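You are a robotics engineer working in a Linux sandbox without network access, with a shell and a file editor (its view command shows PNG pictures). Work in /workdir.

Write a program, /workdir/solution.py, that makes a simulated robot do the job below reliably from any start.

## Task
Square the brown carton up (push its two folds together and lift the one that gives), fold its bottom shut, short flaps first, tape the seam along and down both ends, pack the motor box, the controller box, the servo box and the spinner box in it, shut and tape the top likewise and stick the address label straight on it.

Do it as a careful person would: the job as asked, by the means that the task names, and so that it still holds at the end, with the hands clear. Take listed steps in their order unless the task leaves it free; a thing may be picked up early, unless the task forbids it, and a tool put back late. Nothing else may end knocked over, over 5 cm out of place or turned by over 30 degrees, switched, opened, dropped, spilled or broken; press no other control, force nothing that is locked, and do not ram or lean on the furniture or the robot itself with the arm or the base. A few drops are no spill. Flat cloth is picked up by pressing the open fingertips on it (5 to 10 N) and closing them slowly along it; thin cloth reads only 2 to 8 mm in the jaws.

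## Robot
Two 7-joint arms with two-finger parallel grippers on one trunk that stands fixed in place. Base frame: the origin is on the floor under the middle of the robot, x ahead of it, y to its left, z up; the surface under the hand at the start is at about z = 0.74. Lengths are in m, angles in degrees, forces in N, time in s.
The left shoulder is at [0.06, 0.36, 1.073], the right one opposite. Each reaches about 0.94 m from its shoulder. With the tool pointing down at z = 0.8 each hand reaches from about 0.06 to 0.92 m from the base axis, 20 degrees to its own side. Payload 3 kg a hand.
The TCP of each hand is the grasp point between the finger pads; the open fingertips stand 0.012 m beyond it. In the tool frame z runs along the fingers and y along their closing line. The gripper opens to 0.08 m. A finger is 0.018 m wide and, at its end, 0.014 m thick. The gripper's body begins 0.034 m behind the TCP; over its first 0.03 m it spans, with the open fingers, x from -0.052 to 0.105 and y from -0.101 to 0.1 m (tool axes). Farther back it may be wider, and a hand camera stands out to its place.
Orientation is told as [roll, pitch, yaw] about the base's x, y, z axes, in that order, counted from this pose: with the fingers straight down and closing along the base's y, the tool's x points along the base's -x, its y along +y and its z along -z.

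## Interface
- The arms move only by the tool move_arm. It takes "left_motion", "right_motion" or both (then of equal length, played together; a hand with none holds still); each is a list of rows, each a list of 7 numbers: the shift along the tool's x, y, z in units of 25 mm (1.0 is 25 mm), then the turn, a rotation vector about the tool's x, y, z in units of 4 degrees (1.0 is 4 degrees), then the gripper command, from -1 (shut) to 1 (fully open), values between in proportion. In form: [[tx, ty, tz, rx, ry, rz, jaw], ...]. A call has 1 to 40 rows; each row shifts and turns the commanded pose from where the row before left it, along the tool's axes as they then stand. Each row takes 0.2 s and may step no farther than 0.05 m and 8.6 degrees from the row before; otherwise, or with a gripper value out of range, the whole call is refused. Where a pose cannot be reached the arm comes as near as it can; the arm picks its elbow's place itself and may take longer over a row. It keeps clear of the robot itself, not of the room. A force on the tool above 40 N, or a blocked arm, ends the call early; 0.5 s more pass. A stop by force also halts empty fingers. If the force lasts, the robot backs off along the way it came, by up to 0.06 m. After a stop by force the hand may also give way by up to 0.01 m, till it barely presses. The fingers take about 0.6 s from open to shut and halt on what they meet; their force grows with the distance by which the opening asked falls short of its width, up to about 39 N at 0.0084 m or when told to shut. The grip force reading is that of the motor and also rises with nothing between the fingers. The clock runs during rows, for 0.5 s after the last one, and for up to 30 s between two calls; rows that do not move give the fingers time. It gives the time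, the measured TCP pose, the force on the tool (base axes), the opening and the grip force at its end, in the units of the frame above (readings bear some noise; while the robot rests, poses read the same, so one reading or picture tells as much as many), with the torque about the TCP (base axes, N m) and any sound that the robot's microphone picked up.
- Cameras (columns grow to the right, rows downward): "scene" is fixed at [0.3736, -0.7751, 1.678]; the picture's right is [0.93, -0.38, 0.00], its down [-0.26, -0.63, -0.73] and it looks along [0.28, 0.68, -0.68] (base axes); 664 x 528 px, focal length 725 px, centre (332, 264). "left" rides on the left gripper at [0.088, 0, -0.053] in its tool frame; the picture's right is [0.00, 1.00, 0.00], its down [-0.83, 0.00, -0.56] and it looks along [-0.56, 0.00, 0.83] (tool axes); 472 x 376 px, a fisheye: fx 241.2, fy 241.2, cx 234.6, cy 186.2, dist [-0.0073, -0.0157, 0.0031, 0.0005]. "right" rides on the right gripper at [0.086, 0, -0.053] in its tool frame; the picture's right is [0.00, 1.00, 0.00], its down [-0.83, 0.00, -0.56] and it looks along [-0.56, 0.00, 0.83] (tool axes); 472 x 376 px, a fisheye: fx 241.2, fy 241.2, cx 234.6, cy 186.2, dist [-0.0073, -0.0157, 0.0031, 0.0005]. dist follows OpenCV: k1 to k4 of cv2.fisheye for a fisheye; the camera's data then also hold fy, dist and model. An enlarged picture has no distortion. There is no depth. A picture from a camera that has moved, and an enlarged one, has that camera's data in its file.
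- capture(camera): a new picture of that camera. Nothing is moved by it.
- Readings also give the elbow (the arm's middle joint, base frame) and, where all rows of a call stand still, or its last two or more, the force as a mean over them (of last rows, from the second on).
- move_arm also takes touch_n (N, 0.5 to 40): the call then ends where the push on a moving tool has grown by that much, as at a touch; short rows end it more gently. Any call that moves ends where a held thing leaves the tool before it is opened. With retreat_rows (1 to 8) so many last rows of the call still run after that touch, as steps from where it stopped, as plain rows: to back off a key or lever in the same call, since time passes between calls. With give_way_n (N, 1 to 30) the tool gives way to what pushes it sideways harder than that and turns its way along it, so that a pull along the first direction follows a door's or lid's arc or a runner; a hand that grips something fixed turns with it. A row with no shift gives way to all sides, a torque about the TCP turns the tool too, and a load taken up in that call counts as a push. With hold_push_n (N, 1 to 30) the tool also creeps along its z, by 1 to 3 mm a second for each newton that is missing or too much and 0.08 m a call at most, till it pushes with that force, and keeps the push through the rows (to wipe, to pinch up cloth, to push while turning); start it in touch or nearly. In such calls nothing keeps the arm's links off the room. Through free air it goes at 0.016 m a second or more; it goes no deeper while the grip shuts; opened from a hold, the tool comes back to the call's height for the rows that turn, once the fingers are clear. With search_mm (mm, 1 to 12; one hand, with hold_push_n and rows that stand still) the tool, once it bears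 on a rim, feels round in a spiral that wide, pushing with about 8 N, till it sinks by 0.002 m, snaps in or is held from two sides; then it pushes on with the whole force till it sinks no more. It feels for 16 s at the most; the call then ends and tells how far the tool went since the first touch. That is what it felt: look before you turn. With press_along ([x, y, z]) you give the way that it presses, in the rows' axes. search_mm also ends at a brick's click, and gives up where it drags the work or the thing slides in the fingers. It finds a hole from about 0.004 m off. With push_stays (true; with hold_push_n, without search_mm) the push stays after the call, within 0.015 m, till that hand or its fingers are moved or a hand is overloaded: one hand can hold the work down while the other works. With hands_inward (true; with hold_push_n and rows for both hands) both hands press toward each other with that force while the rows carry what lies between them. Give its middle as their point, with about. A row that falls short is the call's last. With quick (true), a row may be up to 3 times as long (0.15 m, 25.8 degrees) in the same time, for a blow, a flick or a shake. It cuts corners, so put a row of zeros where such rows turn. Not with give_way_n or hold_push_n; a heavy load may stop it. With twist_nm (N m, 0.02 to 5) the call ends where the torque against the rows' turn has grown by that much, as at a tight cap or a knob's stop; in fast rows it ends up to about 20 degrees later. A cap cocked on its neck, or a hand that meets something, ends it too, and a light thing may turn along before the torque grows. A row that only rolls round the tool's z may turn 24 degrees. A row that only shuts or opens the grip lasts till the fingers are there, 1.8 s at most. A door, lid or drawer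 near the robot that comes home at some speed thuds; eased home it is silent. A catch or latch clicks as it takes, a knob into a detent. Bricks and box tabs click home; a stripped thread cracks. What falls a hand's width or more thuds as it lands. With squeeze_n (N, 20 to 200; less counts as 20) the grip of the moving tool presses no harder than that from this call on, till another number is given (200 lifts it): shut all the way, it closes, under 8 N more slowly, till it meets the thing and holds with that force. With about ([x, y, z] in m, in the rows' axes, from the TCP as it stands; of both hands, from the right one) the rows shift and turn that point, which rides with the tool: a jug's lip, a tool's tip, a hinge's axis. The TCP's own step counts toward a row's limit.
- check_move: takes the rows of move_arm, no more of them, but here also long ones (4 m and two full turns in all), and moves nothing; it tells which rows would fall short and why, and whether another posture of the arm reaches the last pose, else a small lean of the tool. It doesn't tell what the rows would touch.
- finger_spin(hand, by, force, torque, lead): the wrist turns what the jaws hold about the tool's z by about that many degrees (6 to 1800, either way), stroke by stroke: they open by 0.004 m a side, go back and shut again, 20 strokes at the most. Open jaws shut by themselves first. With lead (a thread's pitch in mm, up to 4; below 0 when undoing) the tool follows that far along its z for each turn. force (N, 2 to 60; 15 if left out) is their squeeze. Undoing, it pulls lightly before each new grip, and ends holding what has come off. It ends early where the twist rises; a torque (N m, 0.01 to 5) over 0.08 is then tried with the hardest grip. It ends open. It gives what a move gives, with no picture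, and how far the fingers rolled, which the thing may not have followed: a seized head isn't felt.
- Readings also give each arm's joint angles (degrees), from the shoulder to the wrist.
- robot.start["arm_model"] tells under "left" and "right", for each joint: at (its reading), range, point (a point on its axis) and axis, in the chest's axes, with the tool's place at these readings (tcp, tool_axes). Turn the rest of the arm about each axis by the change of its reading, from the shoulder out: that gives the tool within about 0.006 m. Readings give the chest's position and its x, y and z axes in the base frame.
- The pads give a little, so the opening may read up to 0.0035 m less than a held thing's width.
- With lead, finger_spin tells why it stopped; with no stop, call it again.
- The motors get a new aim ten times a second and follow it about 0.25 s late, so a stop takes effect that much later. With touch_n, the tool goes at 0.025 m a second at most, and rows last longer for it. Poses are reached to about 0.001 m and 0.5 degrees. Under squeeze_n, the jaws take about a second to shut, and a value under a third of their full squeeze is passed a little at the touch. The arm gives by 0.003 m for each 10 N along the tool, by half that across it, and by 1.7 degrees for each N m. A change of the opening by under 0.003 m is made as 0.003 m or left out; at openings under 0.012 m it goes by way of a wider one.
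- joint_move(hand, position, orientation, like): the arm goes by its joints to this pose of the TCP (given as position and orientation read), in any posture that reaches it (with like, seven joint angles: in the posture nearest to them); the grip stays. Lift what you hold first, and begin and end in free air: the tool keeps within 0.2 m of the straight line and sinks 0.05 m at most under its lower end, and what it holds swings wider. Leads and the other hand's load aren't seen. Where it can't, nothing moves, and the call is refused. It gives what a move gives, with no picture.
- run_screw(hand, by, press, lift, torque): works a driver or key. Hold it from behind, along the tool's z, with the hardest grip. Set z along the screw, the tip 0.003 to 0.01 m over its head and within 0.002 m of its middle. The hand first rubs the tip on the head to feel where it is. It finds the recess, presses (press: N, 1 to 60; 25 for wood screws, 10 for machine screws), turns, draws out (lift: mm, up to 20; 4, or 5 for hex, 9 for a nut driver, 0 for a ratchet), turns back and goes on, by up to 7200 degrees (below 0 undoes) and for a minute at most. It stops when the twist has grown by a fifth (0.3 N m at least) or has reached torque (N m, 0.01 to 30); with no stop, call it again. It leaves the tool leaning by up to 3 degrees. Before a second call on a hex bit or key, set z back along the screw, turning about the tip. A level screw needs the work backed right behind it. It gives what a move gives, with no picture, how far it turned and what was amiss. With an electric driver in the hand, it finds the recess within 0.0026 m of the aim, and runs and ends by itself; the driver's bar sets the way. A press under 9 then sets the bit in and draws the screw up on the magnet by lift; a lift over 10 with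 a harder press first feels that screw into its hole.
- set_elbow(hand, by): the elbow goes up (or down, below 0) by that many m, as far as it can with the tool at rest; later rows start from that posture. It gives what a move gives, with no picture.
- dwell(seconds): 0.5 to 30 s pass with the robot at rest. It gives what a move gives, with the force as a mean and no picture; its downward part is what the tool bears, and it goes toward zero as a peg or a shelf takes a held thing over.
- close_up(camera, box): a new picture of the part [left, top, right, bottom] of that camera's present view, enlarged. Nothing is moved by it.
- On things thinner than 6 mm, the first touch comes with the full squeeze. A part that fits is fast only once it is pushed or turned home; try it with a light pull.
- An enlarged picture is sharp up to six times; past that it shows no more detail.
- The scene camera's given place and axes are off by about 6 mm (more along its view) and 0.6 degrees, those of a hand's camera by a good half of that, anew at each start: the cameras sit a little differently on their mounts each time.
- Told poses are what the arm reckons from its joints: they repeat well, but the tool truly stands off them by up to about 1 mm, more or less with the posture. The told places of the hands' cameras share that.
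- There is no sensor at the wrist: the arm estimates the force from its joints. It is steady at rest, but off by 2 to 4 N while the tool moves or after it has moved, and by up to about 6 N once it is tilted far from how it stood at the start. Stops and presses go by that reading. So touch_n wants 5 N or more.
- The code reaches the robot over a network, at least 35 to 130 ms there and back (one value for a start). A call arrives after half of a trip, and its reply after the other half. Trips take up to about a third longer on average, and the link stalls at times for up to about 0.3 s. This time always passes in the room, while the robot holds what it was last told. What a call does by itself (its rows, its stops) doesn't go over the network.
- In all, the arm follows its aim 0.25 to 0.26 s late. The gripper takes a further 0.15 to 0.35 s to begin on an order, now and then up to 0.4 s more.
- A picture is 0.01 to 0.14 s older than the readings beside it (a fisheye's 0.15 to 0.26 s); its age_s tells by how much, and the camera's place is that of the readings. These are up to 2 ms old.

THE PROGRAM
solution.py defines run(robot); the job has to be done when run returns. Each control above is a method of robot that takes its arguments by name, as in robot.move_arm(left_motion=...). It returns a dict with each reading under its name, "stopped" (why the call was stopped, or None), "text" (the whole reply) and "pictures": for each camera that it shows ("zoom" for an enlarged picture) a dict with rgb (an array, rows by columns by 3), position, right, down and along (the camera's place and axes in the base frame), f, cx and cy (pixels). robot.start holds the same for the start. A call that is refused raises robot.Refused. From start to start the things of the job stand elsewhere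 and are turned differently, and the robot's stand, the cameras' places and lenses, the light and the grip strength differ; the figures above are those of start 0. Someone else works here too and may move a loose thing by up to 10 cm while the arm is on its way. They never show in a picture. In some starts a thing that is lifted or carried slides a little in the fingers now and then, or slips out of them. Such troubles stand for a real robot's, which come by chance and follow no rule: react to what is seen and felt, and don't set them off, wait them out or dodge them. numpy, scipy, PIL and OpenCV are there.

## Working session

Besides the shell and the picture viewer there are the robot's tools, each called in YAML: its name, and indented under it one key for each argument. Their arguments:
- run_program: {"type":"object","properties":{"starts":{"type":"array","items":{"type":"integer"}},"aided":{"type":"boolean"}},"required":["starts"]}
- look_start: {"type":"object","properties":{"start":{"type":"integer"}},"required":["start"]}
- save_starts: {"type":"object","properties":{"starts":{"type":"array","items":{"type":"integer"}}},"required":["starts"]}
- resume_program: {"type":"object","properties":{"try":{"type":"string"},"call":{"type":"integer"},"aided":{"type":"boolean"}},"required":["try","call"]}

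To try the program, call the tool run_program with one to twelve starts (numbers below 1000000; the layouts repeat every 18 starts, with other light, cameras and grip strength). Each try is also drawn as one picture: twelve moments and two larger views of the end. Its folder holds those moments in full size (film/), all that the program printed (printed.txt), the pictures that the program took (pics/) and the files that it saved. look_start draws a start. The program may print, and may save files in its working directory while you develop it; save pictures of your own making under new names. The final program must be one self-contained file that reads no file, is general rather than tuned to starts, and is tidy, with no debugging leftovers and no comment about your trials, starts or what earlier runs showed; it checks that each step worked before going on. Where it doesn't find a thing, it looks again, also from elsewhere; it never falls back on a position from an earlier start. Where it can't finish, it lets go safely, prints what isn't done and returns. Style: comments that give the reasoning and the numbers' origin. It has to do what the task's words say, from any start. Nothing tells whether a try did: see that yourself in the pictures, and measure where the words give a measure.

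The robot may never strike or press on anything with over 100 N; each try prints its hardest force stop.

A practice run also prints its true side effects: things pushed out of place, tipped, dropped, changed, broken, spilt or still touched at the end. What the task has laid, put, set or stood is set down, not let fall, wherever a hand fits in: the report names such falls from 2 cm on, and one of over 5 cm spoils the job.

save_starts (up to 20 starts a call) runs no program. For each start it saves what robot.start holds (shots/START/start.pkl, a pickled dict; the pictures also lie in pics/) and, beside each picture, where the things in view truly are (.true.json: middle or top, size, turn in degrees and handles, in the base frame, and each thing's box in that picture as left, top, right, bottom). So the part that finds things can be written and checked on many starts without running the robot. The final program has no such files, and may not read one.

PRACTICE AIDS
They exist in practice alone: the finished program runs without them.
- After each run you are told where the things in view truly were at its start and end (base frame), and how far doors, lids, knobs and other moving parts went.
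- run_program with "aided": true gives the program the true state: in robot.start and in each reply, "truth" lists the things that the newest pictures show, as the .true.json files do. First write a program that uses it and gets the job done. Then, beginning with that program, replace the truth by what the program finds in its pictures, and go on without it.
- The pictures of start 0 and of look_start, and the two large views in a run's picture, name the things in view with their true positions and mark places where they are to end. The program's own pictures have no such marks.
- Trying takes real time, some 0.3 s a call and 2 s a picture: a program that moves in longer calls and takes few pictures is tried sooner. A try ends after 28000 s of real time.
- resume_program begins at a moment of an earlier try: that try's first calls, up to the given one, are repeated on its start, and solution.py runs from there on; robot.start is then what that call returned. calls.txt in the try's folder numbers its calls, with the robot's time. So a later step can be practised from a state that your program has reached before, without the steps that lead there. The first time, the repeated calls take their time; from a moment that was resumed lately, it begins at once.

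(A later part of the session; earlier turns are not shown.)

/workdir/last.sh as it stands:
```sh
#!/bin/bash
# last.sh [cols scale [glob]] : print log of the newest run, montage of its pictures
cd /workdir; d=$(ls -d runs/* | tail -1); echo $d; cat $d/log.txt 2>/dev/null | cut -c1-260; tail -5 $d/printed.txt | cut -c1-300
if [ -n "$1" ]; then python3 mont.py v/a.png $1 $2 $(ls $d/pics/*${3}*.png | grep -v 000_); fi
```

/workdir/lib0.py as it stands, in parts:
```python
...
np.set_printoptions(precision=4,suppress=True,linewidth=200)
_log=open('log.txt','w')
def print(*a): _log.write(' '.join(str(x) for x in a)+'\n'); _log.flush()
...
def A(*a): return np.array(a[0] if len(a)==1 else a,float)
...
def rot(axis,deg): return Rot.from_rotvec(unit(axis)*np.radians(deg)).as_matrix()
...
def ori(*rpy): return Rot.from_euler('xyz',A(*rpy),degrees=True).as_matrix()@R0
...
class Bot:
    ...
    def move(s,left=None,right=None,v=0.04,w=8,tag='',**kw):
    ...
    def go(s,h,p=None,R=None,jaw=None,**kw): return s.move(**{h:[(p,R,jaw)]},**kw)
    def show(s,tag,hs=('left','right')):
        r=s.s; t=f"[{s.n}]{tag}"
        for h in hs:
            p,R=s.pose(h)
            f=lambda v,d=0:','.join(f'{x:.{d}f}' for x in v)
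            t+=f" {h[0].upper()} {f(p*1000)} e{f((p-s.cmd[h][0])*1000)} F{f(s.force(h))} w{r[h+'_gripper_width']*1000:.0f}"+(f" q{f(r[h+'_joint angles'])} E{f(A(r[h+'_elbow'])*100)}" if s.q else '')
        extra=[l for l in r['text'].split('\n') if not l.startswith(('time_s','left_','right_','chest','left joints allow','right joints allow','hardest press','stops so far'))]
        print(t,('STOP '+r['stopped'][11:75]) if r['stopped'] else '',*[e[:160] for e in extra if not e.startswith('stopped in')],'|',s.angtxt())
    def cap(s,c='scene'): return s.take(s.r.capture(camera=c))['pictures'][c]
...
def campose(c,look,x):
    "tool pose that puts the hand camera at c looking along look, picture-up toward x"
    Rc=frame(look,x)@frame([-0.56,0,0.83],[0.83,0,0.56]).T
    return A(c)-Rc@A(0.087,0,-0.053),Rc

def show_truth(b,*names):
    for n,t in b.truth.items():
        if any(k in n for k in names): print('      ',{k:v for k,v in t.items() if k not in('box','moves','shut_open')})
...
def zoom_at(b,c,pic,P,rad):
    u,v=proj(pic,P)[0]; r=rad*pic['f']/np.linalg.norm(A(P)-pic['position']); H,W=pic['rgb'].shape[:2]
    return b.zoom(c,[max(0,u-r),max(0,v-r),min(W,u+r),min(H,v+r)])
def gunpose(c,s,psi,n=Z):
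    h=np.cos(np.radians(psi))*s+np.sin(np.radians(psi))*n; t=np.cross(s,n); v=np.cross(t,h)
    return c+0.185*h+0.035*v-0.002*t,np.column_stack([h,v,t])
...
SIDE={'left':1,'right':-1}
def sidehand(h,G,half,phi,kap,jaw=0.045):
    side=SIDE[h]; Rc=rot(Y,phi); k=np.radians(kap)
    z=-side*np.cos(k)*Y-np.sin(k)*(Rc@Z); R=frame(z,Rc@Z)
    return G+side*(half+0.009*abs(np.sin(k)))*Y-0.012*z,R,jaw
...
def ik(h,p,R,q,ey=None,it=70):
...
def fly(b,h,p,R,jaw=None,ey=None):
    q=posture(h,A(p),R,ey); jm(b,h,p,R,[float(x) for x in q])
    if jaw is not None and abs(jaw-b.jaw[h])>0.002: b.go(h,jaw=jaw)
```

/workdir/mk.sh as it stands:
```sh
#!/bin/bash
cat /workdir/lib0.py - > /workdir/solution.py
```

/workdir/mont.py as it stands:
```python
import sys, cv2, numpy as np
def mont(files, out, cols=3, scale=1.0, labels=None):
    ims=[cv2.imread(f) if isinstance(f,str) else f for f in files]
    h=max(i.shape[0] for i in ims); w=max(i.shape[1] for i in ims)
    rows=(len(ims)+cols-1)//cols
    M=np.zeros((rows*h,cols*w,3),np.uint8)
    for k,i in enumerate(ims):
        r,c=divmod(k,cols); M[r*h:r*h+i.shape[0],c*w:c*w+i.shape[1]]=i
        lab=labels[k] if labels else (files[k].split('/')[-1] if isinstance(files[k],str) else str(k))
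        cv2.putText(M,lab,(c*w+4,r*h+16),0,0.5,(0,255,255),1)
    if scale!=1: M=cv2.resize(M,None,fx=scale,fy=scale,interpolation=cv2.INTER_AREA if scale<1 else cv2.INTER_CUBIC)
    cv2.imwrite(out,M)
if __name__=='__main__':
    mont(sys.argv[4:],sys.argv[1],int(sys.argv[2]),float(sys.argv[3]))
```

resume_program:
  try: "031_start15"
  call: 159
  aided: true

```text
start 15: the program crashed; ended at 250 s after 14 calls; force stops 0; side effects: parcel gun is still touched; picture: runs/032_start15/film.png
truly, at the start (base frame, m): brown carton middle [0.557, -0.014, 0.742], turned -97.0 degrees; motor box middle [0.553, 0.176, 0.759], turned 133.0 degrees; brown carton inside top [0.515, -0.009, 0.818], turned -97.0 degrees; controller box middle [0.615, 0.366, 0.752], turned 172.0 degrees; servo box middle [0.74, 0.17, 0.755], turned 126.0 degrees; spinner box middle [0.753, 0.278, 0.76], turned 90.0 degrees; address label middle [0.868, 0.314, 0.815], turned -92.0 degrees; brown carton back wall middle [0.538, -0.163, 0.751], turned to 178.0 degrees (shut 90.0, open 0.0); brown carton back top flap middle [0.624, -0.174, 0.751], turned to 0.0 degrees (shut 90.0, open 0.0); brown carton back bottom flap middle [0.452, -0.152, 0.751], turned to 0.0 degrees (shut 90.0, open 0.0); brown carton front top flap middle [0.643, -0.025, 0.742], turned to 0.0 degrees (shut 90.0, open 0.0); brown carton left wall middle [0.561, 0.021, 0.748], turned to 2.0 degrees (shut 90.0, open 0.0); brown carton front bottom flap middle [0.471, -0.003, 0.742], turned to 0.0 degrees (shut 90.0, open 0.0); brown carton left top flap middle [0.643, 0.01, 0.748], turned to 0.0 degrees (shut 90.0, open 0.0); brown carton left bottom flap middle [0.48, 0.031, 0.748], turned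 to 0.0 degrees (shut 90.0, open 0.0); red tape gun middle [0.641, -0.413, 0.769], turned 35.0 degrees
truly, at the end (base frame, m): brown carton middle [0.527, -0.154, 0.864], turned 0.0 degrees; motor box middle [0.553, 0.176, 0.759], turned 133.0 degrees; brown carton inside top [0.527, -0.077, 0.906], turned 0.0 degrees; controller box middle [0.615, 0.366, 0.752], turned 172.0 degrees; servo box middle [0.74, 0.17, 0.755], turned 126.0 degrees; spinner box middle [0.753, 0.278, 0.76], turned 90.0 degrees; address label middle [0.868, 0.314, 0.815], turned -92.0 degrees; red tape gun middle [0.361, -0.081, 0.972], turned -18.0 degrees; brown carton back bottom flap middle [0.533, -0.039, 0.912], turned to 90.2 degrees (shut 90.0, open 0.0); brown carton left wall middle [0.418, -0.077, 0.864], turned to 87.4 degrees (shut 90.0, open 0.0); brown carton front bottom flap middle [0.527, -0.116, 0.912], turned to 90.3 degrees (shut 90.0, open 0.0); brown carton left bottom flap middle [0.456, -0.079, 0.908], turned to 90.0 degrees (shut 90.0, open 0.0); brown carton back wall middle [0.533, 0.0, 0.864], turned to 92.6 degrees (shut 90.0, open 0.0); brown carton left top flap middle [0.418, -0.077, 0.781], turned to 0.0 degrees (shut 90.0, open 0.0); brown carton back top flap middle [0.533, -0.001, 0.778], turned to 1.5 degrees (shut 90.0, open 0.0); leaflet middle [0.917, -0.003, 0.873], turned -84.0 degrees
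truly, parts that move: brown carton back wall turns from 90 (shut) to 0 (open) degrees: 178 at the start, 92.5 to 178 on the way, 92.6 at the end; brown carton back top flap turns from 90 (shut) to 0 (open) degrees: 0 at the start, 0 to 1.5 on the way, 1.5 at the end; brown carton back bottom flap turns from 90 (shut) to 0 (open) degrees: 0 at the start, 0 to 90.3 on the way, 90.2 at the end; brown carton front top flap turns from 90 (shut) to 0 (open) degrees: 0 at the start, 0 to 0 on the way, 0 at the end; brown carton left wall turns from 90 (shut) to 0 (open) degrees: 2 at the start, 2 to 87.5 on the way, 87.4 at the end; brown carton front bottom flap turns from 90 (shut) to 0 (open) degrees: 0 at the start, 0 to 90.3 on the way, 90.3 at the end; brown carton left top flap turns from 90 (shut) to 0 (open) degrees: 0 at the start, 0 to 0 on the way, 0 at the end; brown carton left bottom flap turns from 90 (shut) to 0 (open) degrees: 0 at the start, 0 to 90 on the way, 90 at the end
Traceback (most recent call last):
  File "solution.py", line 175, in run
    for z in (0.02,0.04,0.06): g(E2-(r-0.003)*X-z*Z,15,v=0.01)
                               ~^^^^^^^^^^^^^^^^^^^^^^^^^^^^^^
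  File "solution.py", line 162, in g
    if b.s['right_gripper_width']>0.025: 1/0
                                         ~^~
ZeroDivisionError: division by zero
```

```bash
cd /workdir; ./last.sh 3 0.8 zoom
```

```text
runs/032_start15
[2] L 590,123,1027 e-0,1,1 F1,-0,1 w80  | kb=90 kt=2 fb=90 lb=90 lw=87 rb=90 C=527,-154,864,y0,t90
[3] L 595,-71,968 e5,7,2 F-0,0,2 w80  the left forearm leant on something, up to 29 N | 
[4] L 595,-73,955 e5,4,33 F0,-0,1 w80 STOP row 4 (left hand): the arm was blocked; the commanded pose is no the left forearm leant on something, up to 26 N | 
[5] L 674,-53,925 e4,4,3 F-1,-2,2 w80 R 475,-72,1123 e-4,-13,-19 F-18,-19,-19 w23  the left forearm leant on something, up to 27 N | 
[6] L 674,-53,924 e4,4,4 F-0,-1,2 w80  the left forearm leant on something, up to 27 N | 
[7] c[12.  0. 20.]@15 Ty0.05 w0.0218 R 332,-66,1009 e-7,-6,-6 F-0,-1,-0 w22 q12,-14,10,168,110,81,-48 E6,-35,140  the left forearm leant on something, up to 26 N heard: snap | 
[8] c[12.  0.  4.]@15 Ty-1.15 w0.0227 R 333,-65,995 e-6,-6,-4 F-1,0,6 w23  | 
[9] c[0. 0. 4.]@15 Ty-1.1 w0.0227 R 320,-66,995 e-7,-6,-4 F0,-1,4 w23  | 
[10] c[-5.  0.  3.]@15 Ty-1.16 w0.0227 R 316,-65,995 e-6,-6,-4 F1,-1,4 w23  | 
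[11] c[-8.  0.  2.]@15 Ty-1.15 w0.0227 R 312,-66,994 e-7,-6,-4 F0,0,5 w23  | 
[12] c[-9.  0.  0.]@15 Ty-1.34 w0.023 R 311,-65,992 e-6,-6,-4 F0,-1,5 w23  | 
[13] c[ -9.   0. -20.]@15 Ty-1.52 w0.025 R 310,-65,972 e-8,-6,-4 F-3,1,7 w25 q12,-9,10,170,112,82,-58 E9,-34,140  | 
[14] c[ -9.   0. -40.]@15 Ty-1.52 w0.0275 R 310,-66,953 e-8,-7,-3 F-2,-0,7 w28 q12,-3,10,168,112,83,-62 E12,-33,139  | 
                               ~^^^^^^^^^^^^^^^^^^^^^^^^^^^^^^
  File "solution.py", line 162, in g
    if b.s['right_gripper_width']>0.025: 1/0
                                         ~^~
ZeroDivisionError: division by zerols: cannot access 'runs/032_start15/pics/*zoom*.png': No such file or directory
Traceback (most recent call last):
  File "/workdir/mont.py", line 14, in <module>
    mont(sys.argv[4:],sys.argv[1],int(sys.argv[2]),float(sys.argv[3]))
    ~~~~^^^^^^^^^^^^^^^^^^^^^^^^^^^^^^^^^^^^^^^^^^^^^^^^^^^^^^^^^^^^^^
  File "/workdir/mont.py", line 4, in mont
    h=max(i.shape[0] for i in ims); w=max(i.shape[1] for i in ims)
ValueError: max() iterable argument is empty
```

View /workdir/v/a.png

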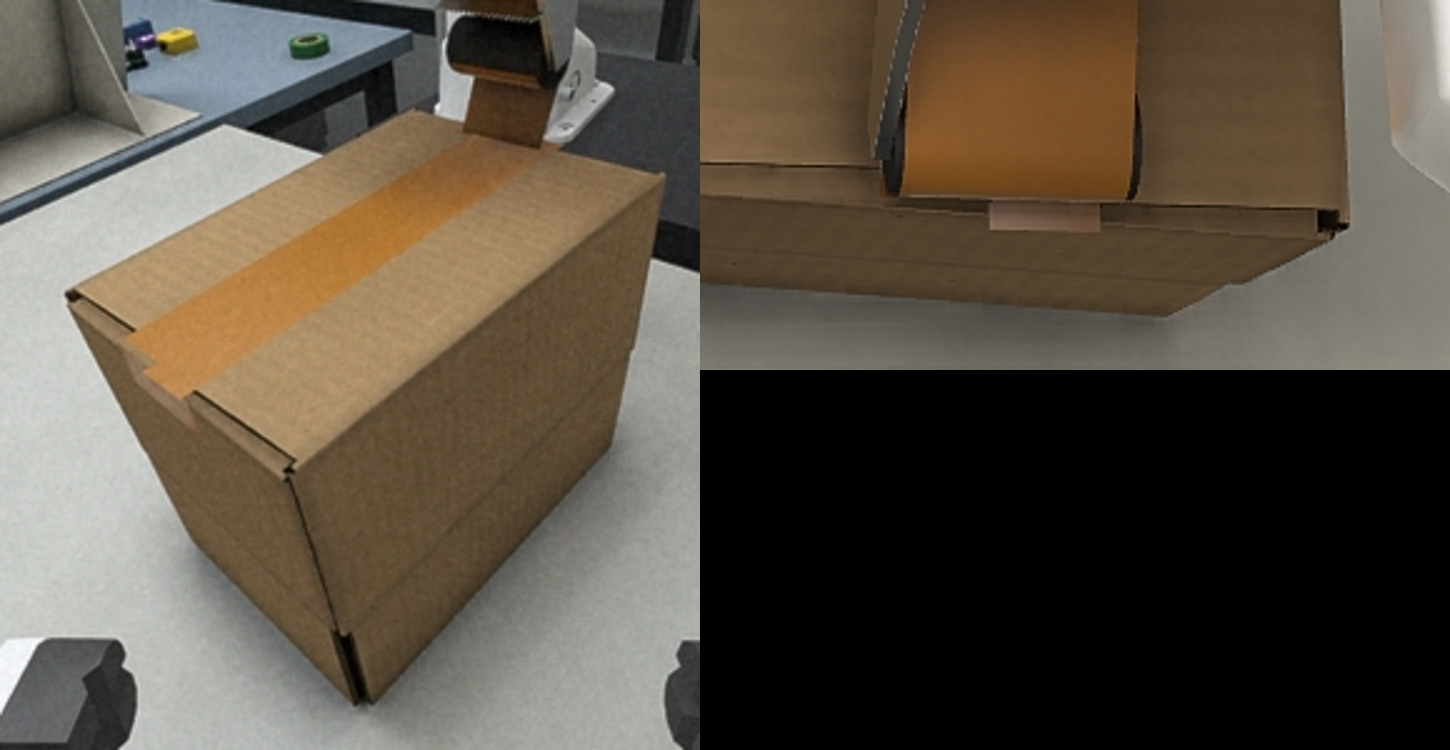

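```bash
cd /workdir
python3 - <<'E'
import json,glob,numpy as np
for k in range(18):
    d={}
    for f in glob.glob(f'shots/{k}/pics/*.true.json'):
        for t in json.load(open(f))['things']: d[t['name']]=t
    l=d.get('leaflet'); c=d.get('brown carton')
    s=f"{k:2d} "
    if l: s+=f"leaf {l['centre']} {l['size']} y{l['yaw']:.0f} t{l['tilt']} "
    s+=f"C{c['centre'][:2]} y{c['yaw']:.0f} " if c else ''
    s+=' '.join(f"{n[:2]}{d[n]['centre'][0]:.2f},{d[n]['centre'][1]:.2f}" for n in ('motor box','controller box','servo box','spinner box','red tape gun') if n in d)
    print(s, [n for n in d if not any(w in n for w in('carton','box','gun','label','leaflet'))])
E
cat > /tmp/r.py <<'E'
exec(open('/workdir/lib0.py').read().replace("open('log.txt','w')","open('/dev/stdout','w')"))
for yaw in (0,-15,-30):
  for xc,yc in ((.55,-.08),(.58,-.08),(.61,-.08),(.55,-.03),(.58,-.03),(.52,-.03)):
    s=-(rot(Z,yaw)@X); o=f'yaw{yaw} {xc},{yc}: '
    for top in (.914,.843):
      for a,dz in((15,0),(15,-.065),(50,-.065)):
        p,R=gunpose(A(xc,yc,top+dz)+0.1255*s,s,a)
        q,e,m=ik('right',p,R,[10,-10,10,160,105,80,-50])
        o+=f' q4={q[3]:.0f}{"!" if e>1e-3 else ""}'
    p,R=gunpose(A(xc,yc,.843-.065)-0.1255*s,s,90); q,e,m=ik('right',p,R,[6,45,1,75,92,85,79])
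    print(o,' first',q.round(),round(e,3))
E
python3 /tmp/r.py
```

```text
yaw0 0.55,-0.08:  q4=174! q4=174! q4=168 q4=174! q4=167 q4=164  first [ 7. 42. -0. 95. 95. 85. 43.] 0.0
yaw0 0.58,-0.08:  q4=174! q4=171 q4=163 q4=170 q4=163 q4=160  first [ 7. 47. -0. 87. 95. 85. 46.] 0.0
yaw0 0.61,-0.08:  q4=170 q4=166 q4=158 q4=166 q4=159 q4=155  first [ 6. 52. -0. 78. 94. 85. 50.] 0.0
yaw0 0.55,-0.03:  q4=174! q4=171 q4=165 q4=171 q4=164 q4=161  first [12. 43. -0. 93. 99. 82. 43.] 0.0
yaw0 0.58,-0.03:  q4=171 q4=167 q4=160 q4=167 q4=161 q4=157  first [11. 48. -0. 85. 98. 82. 47.] 0.0
yaw0 0.52,-0.03:  q4=174! q4=174! q4=169 q4=174! q4=168 q4=166  first [ 12.  39.  -0. 100.  99.  82.  40.] 0.0
yaw-15 0.55,-0.08:  q4=174! q4=173 q4=168 q4=172 q4=167 q4=166  first [  6.  34.  -1. 109. 107.  78.  36.] 0.0
yaw-15 0.58,-0.08:  q4=171 q4=169 q4=164 q4=169 q4=164 q4=162  first [  6.  38.  -1. 102. 106.  77.  39.] 0.0
yaw-15 0.61,-0.08:  q4=168 q4=165 q4=160 q4=165 q4=160 q4=157  first [  5.  42.  -1.  95. 105.  77.  42.] 0.0
yaw-15 0.55,-0.03:  q4=167 q4=166 q4=162 q4=166 q4=161 q4=161  first [ 11.  35.  -1. 107. 111.  75.  36.] 0.0
yaw-15 0.58,-0.03:  q4=164 q4=163 q4=158 q4=163 q4=158 q4=157  first [ 11.  39.  -1. 100. 110.  74.  38.] 0.0
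yaw-15 0.52,-0.03:  q4=170! q4=169! q4=166 q4=168! q4=164 q4=164  first [ 11.  31.  -1. 113. 112.  76.  33.] 0.0
yaw-30 0.55,-0.08:  q4=163! q4=163! q4=161! q4=162! q4=157! q4=161!  first [  5.  26.  -1. 121. 120.  72.  28.] 0.0
yaw-30 0.58,-0.08:  q4=160! q4=159! q4=158 q4=159! q4=154! q4=157  first [  5.  30.  -1. 115. 120.  71.  30.] 0.0
yaw-30 0.61,-0.08:  q4=157! q4=156! q4=154 q4=156! q4=152! q4=153  first [  5.  34.  -1. 108. 119.  70.  33.] 0.0
yaw-30 0.55,-0.03:  q4=156! q4=155! q4=154! q4=154! q4=150! q4=154!  first [ 11.  27.  -1. 119. 125.  69.  27.] 0.0
yaw-30 0.58,-0.03:  q4=153! q4=152! q4=151! q4=152! q4=147! q4=150!  first [ 10.  31.  -1. 113. 124.  68.  29.] 0.0
yaw-30 0.52,-0.03:  q4=159! q4=158! q4=158! q4=156! q4=152! q4=157!  first [ 11.  24.  -0. 125. 126.  70.  25.] 0.0
```

```bash
cd /workdir; python3 - <<'E'
import json,glob,numpy as np
for k in range(18):
    d={}
    for f in glob.glob(f'shots/{k}/pics/*.true.json'):
        for t in json.load(open(f))['things']: d[t['name']]=t
    l=d.get('leaflet'); c=d.get('brown carton')
    s=f"{k:2d} "
    if l: s+=f"leaf {l['centre']} y{l['yaw']:.0f} "
    if l and k<3: s+=f"{l['size']} t{l['tilt']} "
    s+=f"C{c['centre'][0]:.2f},{c['centre'][1]:.2f} y{c['yaw']:.0f} " if c else ''
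    s+=' '.join(f"{n[:2]}{d[n]['centre'][0]:.2f},{d[n]['centre'][1]:.2f}" for n in ('motor box','controller box','servo box','spinner box','red tape gun') if n in d)
    print(s, *[n for n in d if not any(w in n for w in('carton','box','gun','label','leaflet'))])
E
```

```text
 0 C0.66,-0.05 y121 mo0.62,0.33 co0.75,0.36 se0.78,0.18 sp0.81,0.09 re0.62,-0.39
 1 leaf [0.918, -0.047, 0.873] y-92 [0.42, 0.193, 0.265] t0 C0.45,0.01 y142 mo0.49,0.24 co0.61,0.38 se0.68,0.10 sp0.75,0.28 re0.62,-0.44
 2 mo0.72,0.28 co0.51,0.36 se0.74,0.40 sp0.60,0.27
 3 mo0.65,0.24 co0.48,0.23 se0.72,0.46 sp0.67,0.33
 4 mo0.64,0.25 co0.50,0.30 se0.77,0.24 sp0.68,0.38
 5 C0.60,-0.01 y-94 mo0.65,0.22 co0.58,0.35 se0.74,0.32 sp0.90,0.41
 6 mo0.64,0.19 co0.64,0.36 se0.81,0.16 sp0.72,0.23
 7 leaf [0.983, 0.01, 0.873] y-92 mo0.69,0.20 co0.50,0.20 se0.79,0.18 sp0.78,0.32 re0.75,-0.40
 8 C0.65,0.02 y-85 mo0.65,0.21 co0.63,0.33 se0.61,0.43 sp0.78,0.22 re0.60,-0.31
 9 C0.63,0.02 y-92 mo0.82,0.45 co0.64,0.22 se0.68,0.42 sp0.76,0.27
10 leaf [0.943, -0.129, 0.873] y-90 mo0.61,0.22 co0.60,0.34 se0.80,0.15 sp0.78,0.28 re0.63,-0.30
11 leaf [0.936, -0.009, 0.873] y-92 mo0.53,0.24 co0.53,0.36 se0.56,0.46 sp0.73,0.28
12 C0.56,-0.03 y-111 mo0.58,0.21 co0.51,0.38 se0.69,0.22 sp0.67,0.35
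13 C0.71,-0.03 y-98 mo0.72,0.16 co0.77,0.25 se0.52,0.13 sp0.56,0.22
14 leaf [0.907, 0.061, 0.873] y-89 C0.67,0.08 y-86 mo0.55,0.27 co0.72,0.49 se0.72,0.27 sp0.61,0.39 re0.74,-0.27
15 C0.56,-0.01 y-97 mo0.55,0.18 co0.61,0.37 se0.74,0.17 sp0.75,0.28 re0.64,-0.41
16 C0.70,-0.03 y-81 mo0.69,0.17 co0.63,0.34 se0.79,0.21 sp0.86,0.40
17 C0.59,0.05 y-72 mo0.54,0.24 co0.75,0.26 se0.48,0.36 sp0.70,0.41
```

```bash
cd /workdir
./mk.sh <<'E'
def run(robot):
    b=Bot(robot); b.q=False
    b.cmd['left']=(b.cmd['left'][0]-0.007*Z,b.cmd['left'][1])
    D=A(0.06,0.03,0)
    b.move(**{h:[(b.cmd[h][0]+D,)] for h in SIDE},v=0.01)
    sc=b.cap('scene'); k=b.truth
    M=(A(k['brown carton']['centre'])+k['brown carton back wall']['centre'])/2; M[2]=0.914; print(M)
    E=M+0.1137*X; r=0.012; E2=M-0.1137*X
    def g(c,a,**k):
        b.verbose=False; b.go('right',*gunpose(c,-X,a),**k); b.verbose=True
        b.show(f" c{((c-M)*1000).round()}@{a} Ty{b.s['right_torque'][1]} w{b.s['right_gripper_width']}",['right'])
        if b.s['right_gripper_width']>0.026: 1/0
    for d,z in ((0.02,-0.07),(-0.013,-0.07),(-0.013,-0.04),(-0.013,-0.008)): g(E+(r+d)*X+z*Z,88,v=0.01)
    for x,z in ((0.0,0.003),(0.001,0.013),(-0.008,0.013)): g(E+x*X+z*Z,88,v=0.005)
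    g(E-0.008*X+0.009*Z,100,w=3)
    g(E+(r-0.003)*Z-0.05*X,100,v=0.01)
    b.q=True
    b.go('left',b.cmd['left'][0]+0.04*Z); b.go('left',*sidehand('left',M+0.05*Z,0.1,0,45,0.08))
    b.go('left',*sidehand('left',M+0.02*Z,0.05,0,45,0.08));b.go('left',*sidehand('left',M+0.002*Z,0.05,0,45,0.08),v=0.005)
    b.q=False
    g(E2+(r-0.003)*Z+0.01*X,100,v=0.02)
    g(E2+(r-0.002)*Z+0.008*X,60,w=4); b.q=True
    g(E2+(r-0.004)*Z+0.008*X,22,w=4); b.q=False
    for t in (0,30,60,90): g(E2+r*(rot(Y,-t)@Z)-A(-0.003*np.sin(np.radians(t)),0,0.006*np.cos(np.radians(t))),22,v=0.005)
    for z in (0.02,0.04,0.06): g(E2-(r-0.003)*X-z*Z,20,v=0.01)
    zoom_at(b,'scene',sc,E2,0.15)
    for a in (30,40,45,50,55): g(E2-(r-0.003)*X-0.06*Z,a,w=3)
    g(E2-0.03*X-0.06*Z,55,v=0.005)
    g(E2-0.05*X-0.06*Z,55,v=0.005)
    g(E2-0.1*X+0.03*Z,55,v=0.01)
    zoom_at(b,'scene',sc,E2,0.15)
E
```

```text
(no output)
```

resume_program:
  try: "027_start15"
  call: 139
  aided: true

```text
start 15: the program ran to its end; ended at 253 s after 35 calls; force stops 0; side effects: parcel back bottom is still touched; parcel gun is still touched; picture: runs/033_start15/film.png
truly, at the start (base frame, m): brown carton middle [0.557, -0.014, 0.742], turned -97.0 degrees; motor box middle [0.553, 0.176, 0.759], turned 133.0 degrees; brown carton inside top [0.515, -0.009, 0.818], turned -97.0 degrees; controller box middle [0.615, 0.366, 0.752], turned 172.0 degrees; servo box middle [0.74, 0.17, 0.755], turned 126.0 degrees; spinner box middle [0.753, 0.278, 0.76], turned 90.0 degrees; address label middle [0.868, 0.314, 0.815], turned -92.0 degrees; brown carton back wall middle [0.538, -0.163, 0.751], turned to 178.0 degrees (shut 90.0, open 0.0); brown carton back top flap middle [0.624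, -0.174, 0.751], turned to 0.0 degrees (shut 90.0, open 0.0); brown carton back bottom flap middle [0.452, -0.152, 0.751], turned to 0.0 degrees (shut 90.0, open 0.0); brown carton front top flap middle [0.643, -0.025, 0.742], turned to 0.0 degrees (shut 90.0, open 0.0); brown carton left wall middle [0.561, 0.021, 0.748], turned to 2.0 degrees (shut 90.0, open 0.0); brown carton front bottom flap middle [0.471, -0.003, 0.742], turned to 0.0 degrees (shut 90.0, open 0.0); brown carton left top flap middle [0.643, 0.01, 0.748], turned to 0.0 degrees (shut 90.0, open 0.0); brown carton left bottom flap middle [0.48, 0.031, 0.748], turned to 0.0 degrees (shut 90.0, open 0.0); red tape gun middle [0.641, -0.413, 0.769], turned 35.0 degrees
truly, at the end (base frame, m): brown carton middle [0.596, -0.125, 0.864], turned 3.0 degrees; motor box middle [0.553, 0.176, 0.759], turned 133.0 degrees; brown carton inside top [0.592, -0.048, 0.906], turned 3.0 degrees; controller box middle [0.615, 0.366, 0.752], turned 172.0 degrees; address label middle [0.868, 0.314, 0.815], turned -92.0 degrees; brown carton back bottom flap middle [0.597, -0.009, 0.912], turned to 90.2 degrees (shut 90.0, open 0.0); brown carton back wall middle [0.595, 0.029, 0.864], turned to 92.5 degrees (shut 90.0, open 0.0); red tape gun middle [0.337, -0.051, 1.091], turned -2.0 degrees; brown carton left bottom flap middle [0.522, -0.053, 0.908], turned to 89.9 degrees (shut 90.0, open 0.0); brown carton right bottom flap middle [0.669, -0.043, 0.908], turned to 89.9 degrees (shut 90.0, open 0.0); brown carton front bottom flap middle [0.594, -0.087, 0.912], turned to 90.2 degrees (shut 90.0, open 0.0); brown carton left wall middle [0.484, -0.053, 0.864], turned to 87.5 degrees (shut 90.0, open 0.0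); brown carton right wall middle [0.707, -0.043, 0.864], turned to 87.5 degrees (shut 90.0, open 0.0); brown carton back top flap middle [0.595, 0.027, 0.778], turned to 2.5 degrees (shut 90.0, open 0.0); brown carton left top flap middle [0.484, -0.053, 0.781], turned to 0.0 degrees (shut 90.0, open 0.0); leaflet middle [0.917, -0.003, 0.873], turned -84.0 degrees
truly, parts that move: brown carton back wall turns from 90 (shut) to 0 (open) degrees: 178 at the start, 92.5 to 178 on the way, 92.5 at the end; brown carton back top flap turns from 90 (shut) to 0 (open) degrees: 0 at the start, 0 to 5.2 on the way, 2.5 at the end; brown carton back bottom flap turns from 90 (shut) to 0 (open) degrees: 0 at the start, 0 to 90.3 on the way, 90.2 at the end; brown carton front top flap turns from 90 (shut) to 0 (open) degrees: 0 at the start, 0 to 0 on the way, 0 at the end; brown carton left wall turns from 90 (shut) to 0 (open) degrees: 2 at the start, 2 to 87.5 on the way, 87.5 at the end; brown carton front bottom flap turns from 90 (shut) to 0 (open) degrees: 0 at the start, 0 to 90.3 on the way, 90.2 at the end; brown carton left top flap turns from 90 (shut) to 0 (open) degrees: 0 at the start, 0 to 0 on the way, 0 at the end; brown carton left bottom flap turns from 90 (shut) to 0 (open) degrees: 0 at the start, 0 to 90 on the way, 89.9 at the end
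```

```bash
cd /workdir; ./last.sh 3 0.8 zoom
```

```text
runs/033_start15
[1] L 512,-53,929 e-2,-1,7 F-6,-3,14 w79 R 845,-52,1071 e-1,-0,1 F-1,-1,-4 w22  | kb=90 kt=5 fb=90 lb=90 lw=88 rb=90 C=585,-125,864,y0,t90
[ 0.5885 -0.0485  0.914 ]
[3] c[146.   0. -70.]@88 Ty0.31 w0.0218 R 762,-51,1031 e-0,-1,1 F-2,-0,-3 w22  | 
[4] c[113.   0. -70.]@88 Ty-1.09 w0.0218 R 731,-52,1032 e2,-2,2 F6,-0,-5 w22  | 
[5] c[113.   0. -40.]@88 Ty-0.96 w0.0221 R 731,-53,1061 e2,-2,1 F4,0,-6 w22  heard: rip | 
[6] c[113.   0.  -8.]@88 Ty-0.91 w0.0221 R 731,-52,1093 e1,-2,1 F5,-1,-5 w22  heard: rip | 
[7] c[114.   0.   3.]@88 Ty-0.2 w0.0221 R 731,-52,1105 e0,-1,2 F2,-1,-2 w22  heard: rip | 
[8] c[115.   0.  13.]@88 Ty0.06 w0.0218 R 732,-51,1113 e-0,-0,0 F0,-1,-5 w22  | 
[9] c[106.   0.  13.]@88 Ty0.06 w0.0218 R 722,-51,1114 e-0,-0,1 F0,-1,-3 w22  | 
[10] c[106.   0.   9.]@100 Ty0.46 w0.0218 R 761,-51,1103 e0,-0,3 F-2,-0,4 w22  | 
[11] c[64.  0.  9.]@100 Ty0.43 w0.0218 R 719,-51,1103 e0,-1,4 F1,-1,4 w22  heard: rip | 
[12] L 514,-50,960 e0,2,-1 F1,-2,-0 w80 q44,13,0,124,-37,30,74 E17,26,136  | C=585,-126,864,y0,t90
[13] L 590,67,973 e1,1,0 F-1,-5,2 w80 q13,14,9,122,62,46,65 E21,31,136  | 
[14] L 589,18,942 e1,1,-0 F-1,-1,-0 w80 q18,20,9,118,65,41,65 E23,29,134  | C=585,-127,864,y0,t90
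[15] L 589,17,929 e1,1,4 F-2,-2,11 w79 q18,21,9,118,67,40,63 E24,29,134  | 
[16] c[-104.    0.    9.]@100 Ty0.47 w0.0218 R 552,-51,1102 e0,-0,3 F1,-0,5 w22  heard: rip, rip | 
[17] c[-106.    0.   10.]@60 Ty-0.11 w0.0218 R 421,-51,1102 e0,-1,0 F-0,0,1 w22  | 
[18] c[-106.    0.    8.]@22 Ty-0.05 w0.0218 R 324,-53,1024 e-0,-2,0 F-1,-1,-1 w22 q12,-17,13,168,112,82,-40 E4,-35,140  heard: rip, rip | 
[19] c[-114.    0.    6.]@22 Ty-0.44 w0.0218 R 316,-52,1022 e-0,-2,1 F0,-1,-1 w22  | 
[20] c[-118.    0.    5.]@22 Ty-0.27 w0.0218 R 312,-52,1022 e-0,-1,1 F-2,-0,2 w22  | 
[21] c[-121.    0.    3.]@22 Ty0.39 w0.0218 R 308,-52,1019 e-1,-2,-0 F-3,-0,-2 w22  | 
[22] c[-123.    0.    0.]@22 Ty0.04 w0.0218 R 306,-52,1016 e-1,-2,0 F-3,-0,0 w22  | C=586,-127,864,y0,t90
[23] c[-123.    0.  -20.]@20 Ty-1.02 w0.0227 R 300,-51,994 e-4,-1,4 F-15,0,12 w23  | C=592,-125,864,y1,t90
[24] c[-123.    0.  -40.]@20 Ty0.33 w0.0221 R 304,-53,970 e1,-2,0 F-1,0,-2 w22  heard: rip | C=596,-125,864,y3,t90
[25] c[-123.    0.  -60.]@20 Ty0.47 w0.0221 R 304,-52,950 e-0,-2,0 F-1,-0,-3 w22  | 
[27] c[-123.    0.  -60.]@30 Ty0.45 w0.0221 R 324,-52,978 e1,-2,1 F-0,-1,-5 w22  | kt=3
[28] c[-123.    0.  -60.]@40 Ty0.34 w0.0221 R 347,-52,1000 e0,-2,0 F-1,0,-5 w22  | 
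[29] c[-123.    0.  -60.]@45 Ty0.17 w0.0221 R 360,-52,1010 e1,-1,1 F-2,0,-5 w22  | 
[30] c[-123.    0.  -60.]@50 Ty0.34 w0.0221 R 374,-52,1018 e0,-2,0 F-2,-1,-5 w22  | 
[31] c[-123.    0.  -60.]@55 Ty0.31 w0.0221 R 389,-52,1026 e0,-1,0 F-2,0,-5 w22  heard: snap | 
[32] c[-144.    0.  -60.]@55 Ty0.12 w0.0221 R 368,-52,1026 e0,-2,0 F-1,1,-4 w22  | 
[33] c[-164.    0.  -60.]@55 Ty0.38 w0.0221 R 348,-52,1026 e1,-2,1 F0,0,-4 w22  | 
[34] c[-214.    0.   30.]@55 Ty0.4 w0.0221 R 298,-52,1116 e1,-2,1 F-0,0,-5 w22  | kt=2
```

View /workdir/v/a.png

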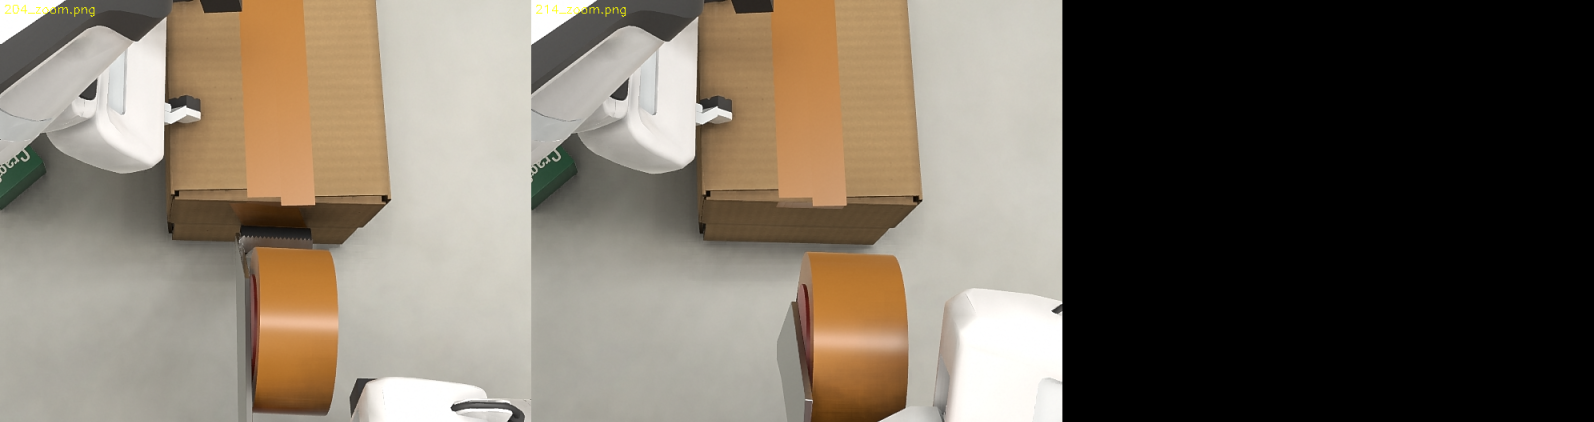

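```bash
cd /workdir
./mk.sh <<'E'
def run(robot):
    b=Bot(robot); b.q=False
    b.go('left',b.cmd['left'][0]-0.007*Z)
    sc=b.cap('scene')
    M=A(0.5885,-0.05,0.914)
    E=M+0.1137*X; r=0.012; E2=M-0.1137*X
    def g(c,a,**k):
        b.verbose=False; b.go('right',*gunpose(c,-X,a),**k); b.verbose=True
        b.show(f" c{((c-M)*1000).round()}@{a} Ty{b.s['right_torque'][1]} w{b.s['right_gripper_width']}",['right'])
        if b.s['right_gripper_width']>0.026: 1/0
    for x,z in ((0,0.008),(-0.008,0.008),(-0.014,0.002),(-0.014,-0.01),(-0.012,-0.01),(-0.010,-0.01),(-0.008,-0.01),(-0.007,-0.01),(-0.007,-0.02),(-0.007,-0.04),(-0.007,-0.07)): g(E2+x*X+z*Z,28,v=0.005)
    zoom_at(b,'scene',sc,E2,0.15)
    g(E2-0.016*X-0.07*Z,28,v=0.005)
    for a in (45,50,53,56,60): g(E2-0.016*X-0.07*Z,a,w=3)
    g(E2-0.05*X-0.06*Z,60,v=0.005)
    g(E2-0.1*X+0.06*Z,60,v=0.01)
    b.go('left',b.cmd['left'][0]+0.05*Z+0.08*Y)
    H=A(0.575,-0.481,0.769); u=rot(Z,35)@X; G=H+0.05*u
    b.go('right',A(0.40,-0.3,1.12)); b.q=True
    fly(b,'right',G+0.2*Z,ori(0,0,35)); b.go('right',G+0.02*Z); b.go('right',G+0.002*Z,v=0.005); b.go('right',jaw=0.06); b.go('right',G+0.15*Z)
    for e,s in((E2,-1),(E,1)):
        fly(b,'right',*campose(e+A(0.13*s,-0.12,0.12),A(-0.13*s,0.12,-0.16),Z))
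        pic=b.cap('right'); zoom_at(b,'right',pic,e-0.03*Z,0.12)
E
```

```text
(no output)
```

resume_program:
  try: "033_start15"
  call: 157
  aided: true

```text
start 15: the program crashed; ended at 272 s after 29 calls; force stops 0; side effects: none; picture: runs/034_start15/film.png
truly, at the start (base frame, m): brown carton middle [0.557, -0.014, 0.742], turned -97.0 degrees; motor box middle [0.553, 0.176, 0.759], turned 133.0 degrees; brown carton inside top [0.515, -0.009, 0.818], turned -97.0 degrees; controller box middle [0.615, 0.366, 0.752], turned 172.0 degrees; servo box middle [0.74, 0.17, 0.755], turned 126.0 degrees; spinner box middle [0.753, 0.278, 0.76], turned 90.0 degrees; address label middle [0.868, 0.314, 0.815], turned -92.0 degrees; brown carton back wall middle [0.538, -0.163, 0.751], turned to 178.0 degrees (shut 90.0, open 0.0); brown carton back top flap middle [0.624, -0.174, 0.751], turned to 0.0 degrees (shut 90.0, open 0.0); brown carton back bottom flap middle [0.452, -0.152, 0.751], turned to 0.0 degrees (shut 90.0, open 0.0); brown carton front top flap middle [0.643, -0.025, 0.742], turned to 0.0 degrees (shut 90.0, open 0.0); brown carton left wall middle [0.561, 0.021, 0.748], turned to 2.0 degrees (shut 90.0, open 0.0); brown carton front bottom flap middle [0.471, -0.003, 0.742], turned to 0.0 degrees (shut 90.0, open 0.0); brown carton left top flap middle [0.643, 0.01, 0.748], turned to 0.0 degrees (shut 90.0, open 0.0); brown carton left bottom flap middle [0.48, 0.031, 0.748], turned to 0.0 degrees (shut 90.0, open 0.0); red tape gun middle [0.641, -0.413, 0.769], turned 35.0 degrees
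truly, at the end (base frame, m): brown carton middle [0.59, -0.136, 0.864], turned 1.0 degrees; motor box middle [0.553, 0.176, 0.759], turned 133.0 degrees; brown carton inside top [0.588, -0.059, 0.906], turned 1.0 degrees; controller box middle [0.615, 0.366, 0.752], turned 172.0 degrees; address label middle [0.868, 0.314, 0.815], turned -92.0 degrees; brown carton back wall middle [0.593, 0.018, 0.864], turned to 92.5 degrees (shut 90.0, open 0.0); brown carton back bottom flap middle [0.594, -0.02, 0.912], turned to 90.3 degrees (shut 90.0, open 0.0); red tape gun middle [0.643, -0.414, 0.769], turned 35.0 degrees; brown carton right bottom flap middle [0.665, -0.056, 0.908], turned to 90.0 degrees (shut 90.0, open 0.0); brown carton left bottom flap middle [0.518, -0.062, 0.908], turned to 90.0 degrees (shut 90.0, open 0.0); brown carton front bottom flap middle [0.589, -0.098, 0.912], turned to 90.2 degrees (shut 90.0, open 0.0); brown carton back top flap middle [0.594, 0.017, 0.778], turned to 1.2 degrees (shut 90.0, open 0.0); brown carton left wall middle [0.48, -0.061, 0.864], turned to 87.5 degrees (shut 90.0, open 0.0); brown carton right wall middle [0.703, -0.057, 0.864], turned to 87.5 degrees (shut 90.0, open 0.0); brown carton left top flap middle [0.48, -0.061, 0.782], turned to 0.0 degrees (shut 90.0, open 0.0); brown carton right top flap middle [0.703, -0.058, 0.782], turned to -0.0 degrees (shut 90.0, open 0.0)
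truly, parts that move: brown carton back wall turns from 90 (shut) to 0 (open) degrees: 178 at the start, 92.5 to 178 on the way, 92.5 at the end; brown carton back top flap turns from 90 (shut) to 0 (open) degrees: 0 at the start, 0 to 5.8 on the way, 1.2 at the end; brown carton back bottom flap turns from 90 (shut) to 0 (open) degrees: 0 at the start, 0 to 90.3 on the way, 90.3 at the end; brown carton front top flap turns from 90 (shut) to 0 (open) degrees: 0 at the start, 0 to 0 on the way, 0 at the end; brown carton left wall turns from 90 (shut) to 0 (open) degrees: 2 at the start, 2 to 87.5 on the way, 87.5 at the end; brown carton front bottom flap turns from 90 (shut) to 0 (open) degrees: 0 at the start, 0 to 90.3 on the way, 90.2 at the end; brown carton left top flap turns from 90 (shut) to 0 (open) degrees: 0 at the start, 0 to 0 on the way, 0 at the end; brown carton left bottom flap turns from 90 (shut) to 0 (open) degrees: 0 at the start, 0 to 90 on the way, 90 at the end
Traceback (most recent call last):
  File "solution.py", line 176, in run
    fly(b,'right',*campose(e+A(0.13*s,-0.12,0.12),A(-0.13*s,0.12,-0.16),Z))
    ~~~^^^^^^^^^^^^^^^^^^^^^^^^^^^^^^^^^^^^^^^^^^^^^^^^^^^^^^^^^^^^^^^^^^^^
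  File "solution.py", line 153, in fly
    q=posture(h,A(p),R,ey); jm(b,h,p,R,[float(x) for x in q])
                                                          ^
TypeError: 'NoneType' object is not iterable
```

```bash
cd /workdir; ./last.sh 3 0.8 zoom
```

```text
runs/034_start15
[1] L 589,17,928 e0,0,7 F-5,-2,27 w80  | kb=90 kt=4 fb=90 lb=90 lw=88 rb=90 C=585,-127,864,y0,t90
[3] c[-114.    0.    8.]@28 Ty-0.24 w0.0218 R 327,-52,1040 e-1,0,0 F-1,-0,-3 w22  | 
[4] c[-122.    0.    8.]@28 Ty0.36 w0.0218 R 320,-52,1040 e0,0,-0 F-0,-1,-4 w22  | 
[5] c[-128.    0.    2.]@28 Ty0.16 w0.0218 R 314,-52,1033 e0,0,-0 F-0,-1,-4 w22  | 
[6] c[-128.    0.  -10.]@28 Ty0.14 w0.0218 R 314,-52,1022 e0,0,-0 F0,0,-3 w22  | 
[7] c[-126.    0.  -10.]@28 Ty0.52 w0.0218 R 315,-52,1021 e-1,0,-0 F-4,1,-3 w22  heard: rip | 
[8] c[-124.    0.  -10.]@28 Ty0.64 w0.0218 R 316,-51,1022 e-2,1,-0 F-10,1,0 w22  | C=586,-127,864,y0,t90
[9] c[-122.    0.  -10.]@28 Ty0.64 w0.0218 R 317,-51,1022 e-3,1,0 F-9,-2,-0 w22  | C=587,-127,864,y0,t90
[10] c[-121.    0.  -10.]@28 Ty0.73 w0.0218 R 318,-51,1022 e-3,1,0 F-12,-1,1 w22  | C=588,-127,864,y0,t90
[11] c[-121.    0.  -20.]@28 Ty-0.53 w0.0218 R 316,-50,1016 e-5,2,4 F-19,-1,14 w22  | C=590,-126,864,y1,t90
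[12] c[-121.    0.  -40.]@28 Ty0.29 w0.0221 R 321,-52,992 e0,0,-0 F-1,-1,-3 w22  | C=595,-124,864,y1,t90
[13] c[-121.    0.  -70.]@28 Ty0.53 w0.0221 R 321,-51,962 e-0,1,0 F-2,-2,-3 w22  | C=594,-124,864,y1,t90
[15] c[-130.    0.  -70.]@28 Ty0.17 w0.0221 R 311,-52,962 e-1,0,0 F-0,1,-4 w22  | kt=6
[16] c[-130.    0.  -70.]@45 Ty0.4 w0.0221 R 353,-51,1000 e0,1,0 F-3,1,-4 w22  | 
[17] c[-130.    0.  -70.]@50 Ty0.32 w0.0221 R 367,-51,1008 e0,1,0 F-2,-0,-5 w22  | 
[18] c[-130.    0.  -70.]@53 Ty0.22 w0.0221 R 375,-51,1013 e-0,1,-0 F-2,-2,-5 w22  | C=594,-125,864,y1,t90
[19] c[-130.    0.  -70.]@56 Ty0.2 w0.0221 R 384,-51,1017 e-0,1,-0 F-2,-1,-4 w22  | 
[20] c[-130.    0.  -70.]@60 Ty0.81 w0.0221 R 393,-50,1024 e-4,2,2 F-14,-1,2 w22  | C=594,-124,864,y1,t90
[21] c[-164.    0.  -60.]@60 Ty0.34 w0.0221 R 362,-51,1032 e-0,1,-0 F1,-0,-6 w22  | C=594,-125,864,y1,t90
[22] c[-214.    0.   60.]@60 Ty0.21 w0.0221 R 313,-52,1151 e0,0,-1 F-1,-0,-5 w22  heard: snap | 
[23] L 589,98,967 e-0,1,-5 F1,-4,-0 w80  | kt=1 C=590,-136,864,y1,t90
[24] R 400,-300,1119 e0,1,-1 F-0,1,-4 w22  | 
[25]jm R 616,-452,969 e0,0,0 F-1,-1,-6 w22 q-6,10,-3,122,0,48,-44 E19,-38,137  | 
[26] R 617,-452,789 e1,1,0 F1,-1,-4 w22 q-9,30,-0,123,0,26,-44 E29,-40,130  | 
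[27] R 616,-452,771 e1,0,0 F1,-0,-3 w22 q-9,33,-0,122,0,24,-44 E30,-40,129  | 
[28] R 617,-452,771 e1,1,0 F1,-0,-0 w60 q-9,33,-0,122,0,24,-44 E30,-40,129  | 
[29] R 616,-452,918 e-0,-0,-1 F2,1,-1 w60 q-9,14,-0,124,-0,41,-44 E22,-39,136  | 
    ~~~^^^^^^^^^^^^^^^^^^^^^^^^^^^^^^^^^^^^^^^^^^^^^^^^^^^^^^^^^^^^^^^^^^^^
  File "solution.py", line 153, in fly
    q=posture(h,A(p),R,ey); jm(b,h,p,R,[float(x) for x in q])
                                                          ^
TypeError: 'NoneType' object is not iterable
```

View /workdir/v/a.png

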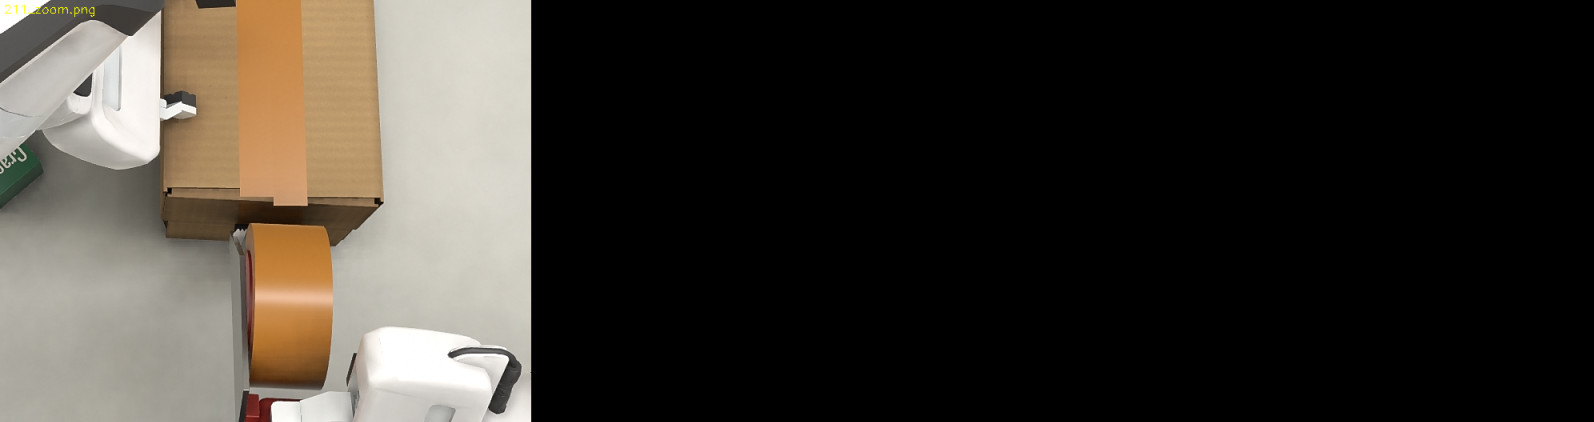

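```bash
cd /workdir; ./mk.sh <<'E'
def run(robot):
    b=Bot(robot); b.q=False
    b.go('left',b.cmd['left'][0]-0.006*Z)
    sc=b.cap('scene'); show_truth(b,'left wall','left bottom')
    M=A(0.5885,-0.05,0.914)
    E=M+0.1137*X; r=0.012; E2=M-0.1137*X
    def g(c,a,show=True,**k):
        b.verbose=False; b.go('right',*gunpose(c,-X,a),**k); b.verbose=True
        if show: b.show(f" c{((c-E2)*1000).round()}@{a} Ty{b.s['right_torque'][1]}",['right'])
    g(E2+A(-0.01,0,0.012),22,0); g(E2+A(-0.018,0,0.004),22,0)
    for z in (0,-0.005,-0.01,-0.015,-0.02,-0.03):
        g(E2+A(-0.018,0,z),22,0); g(E2+A(-0.011,0,z),22,v=0.003);  g(E2+A(-0.018,0,z),22,0)
    g(E2+A(-0.011,0,-0.03),22,v=0.003)
    for z in (-0.035,-0.04,-0.05,-0.045,-0.04,-0.03,-0.02,-0.01,-0.005,0): g(E2+A(-0.011,0,z),22,v=0.003)
E
```

```text
(no output)
```

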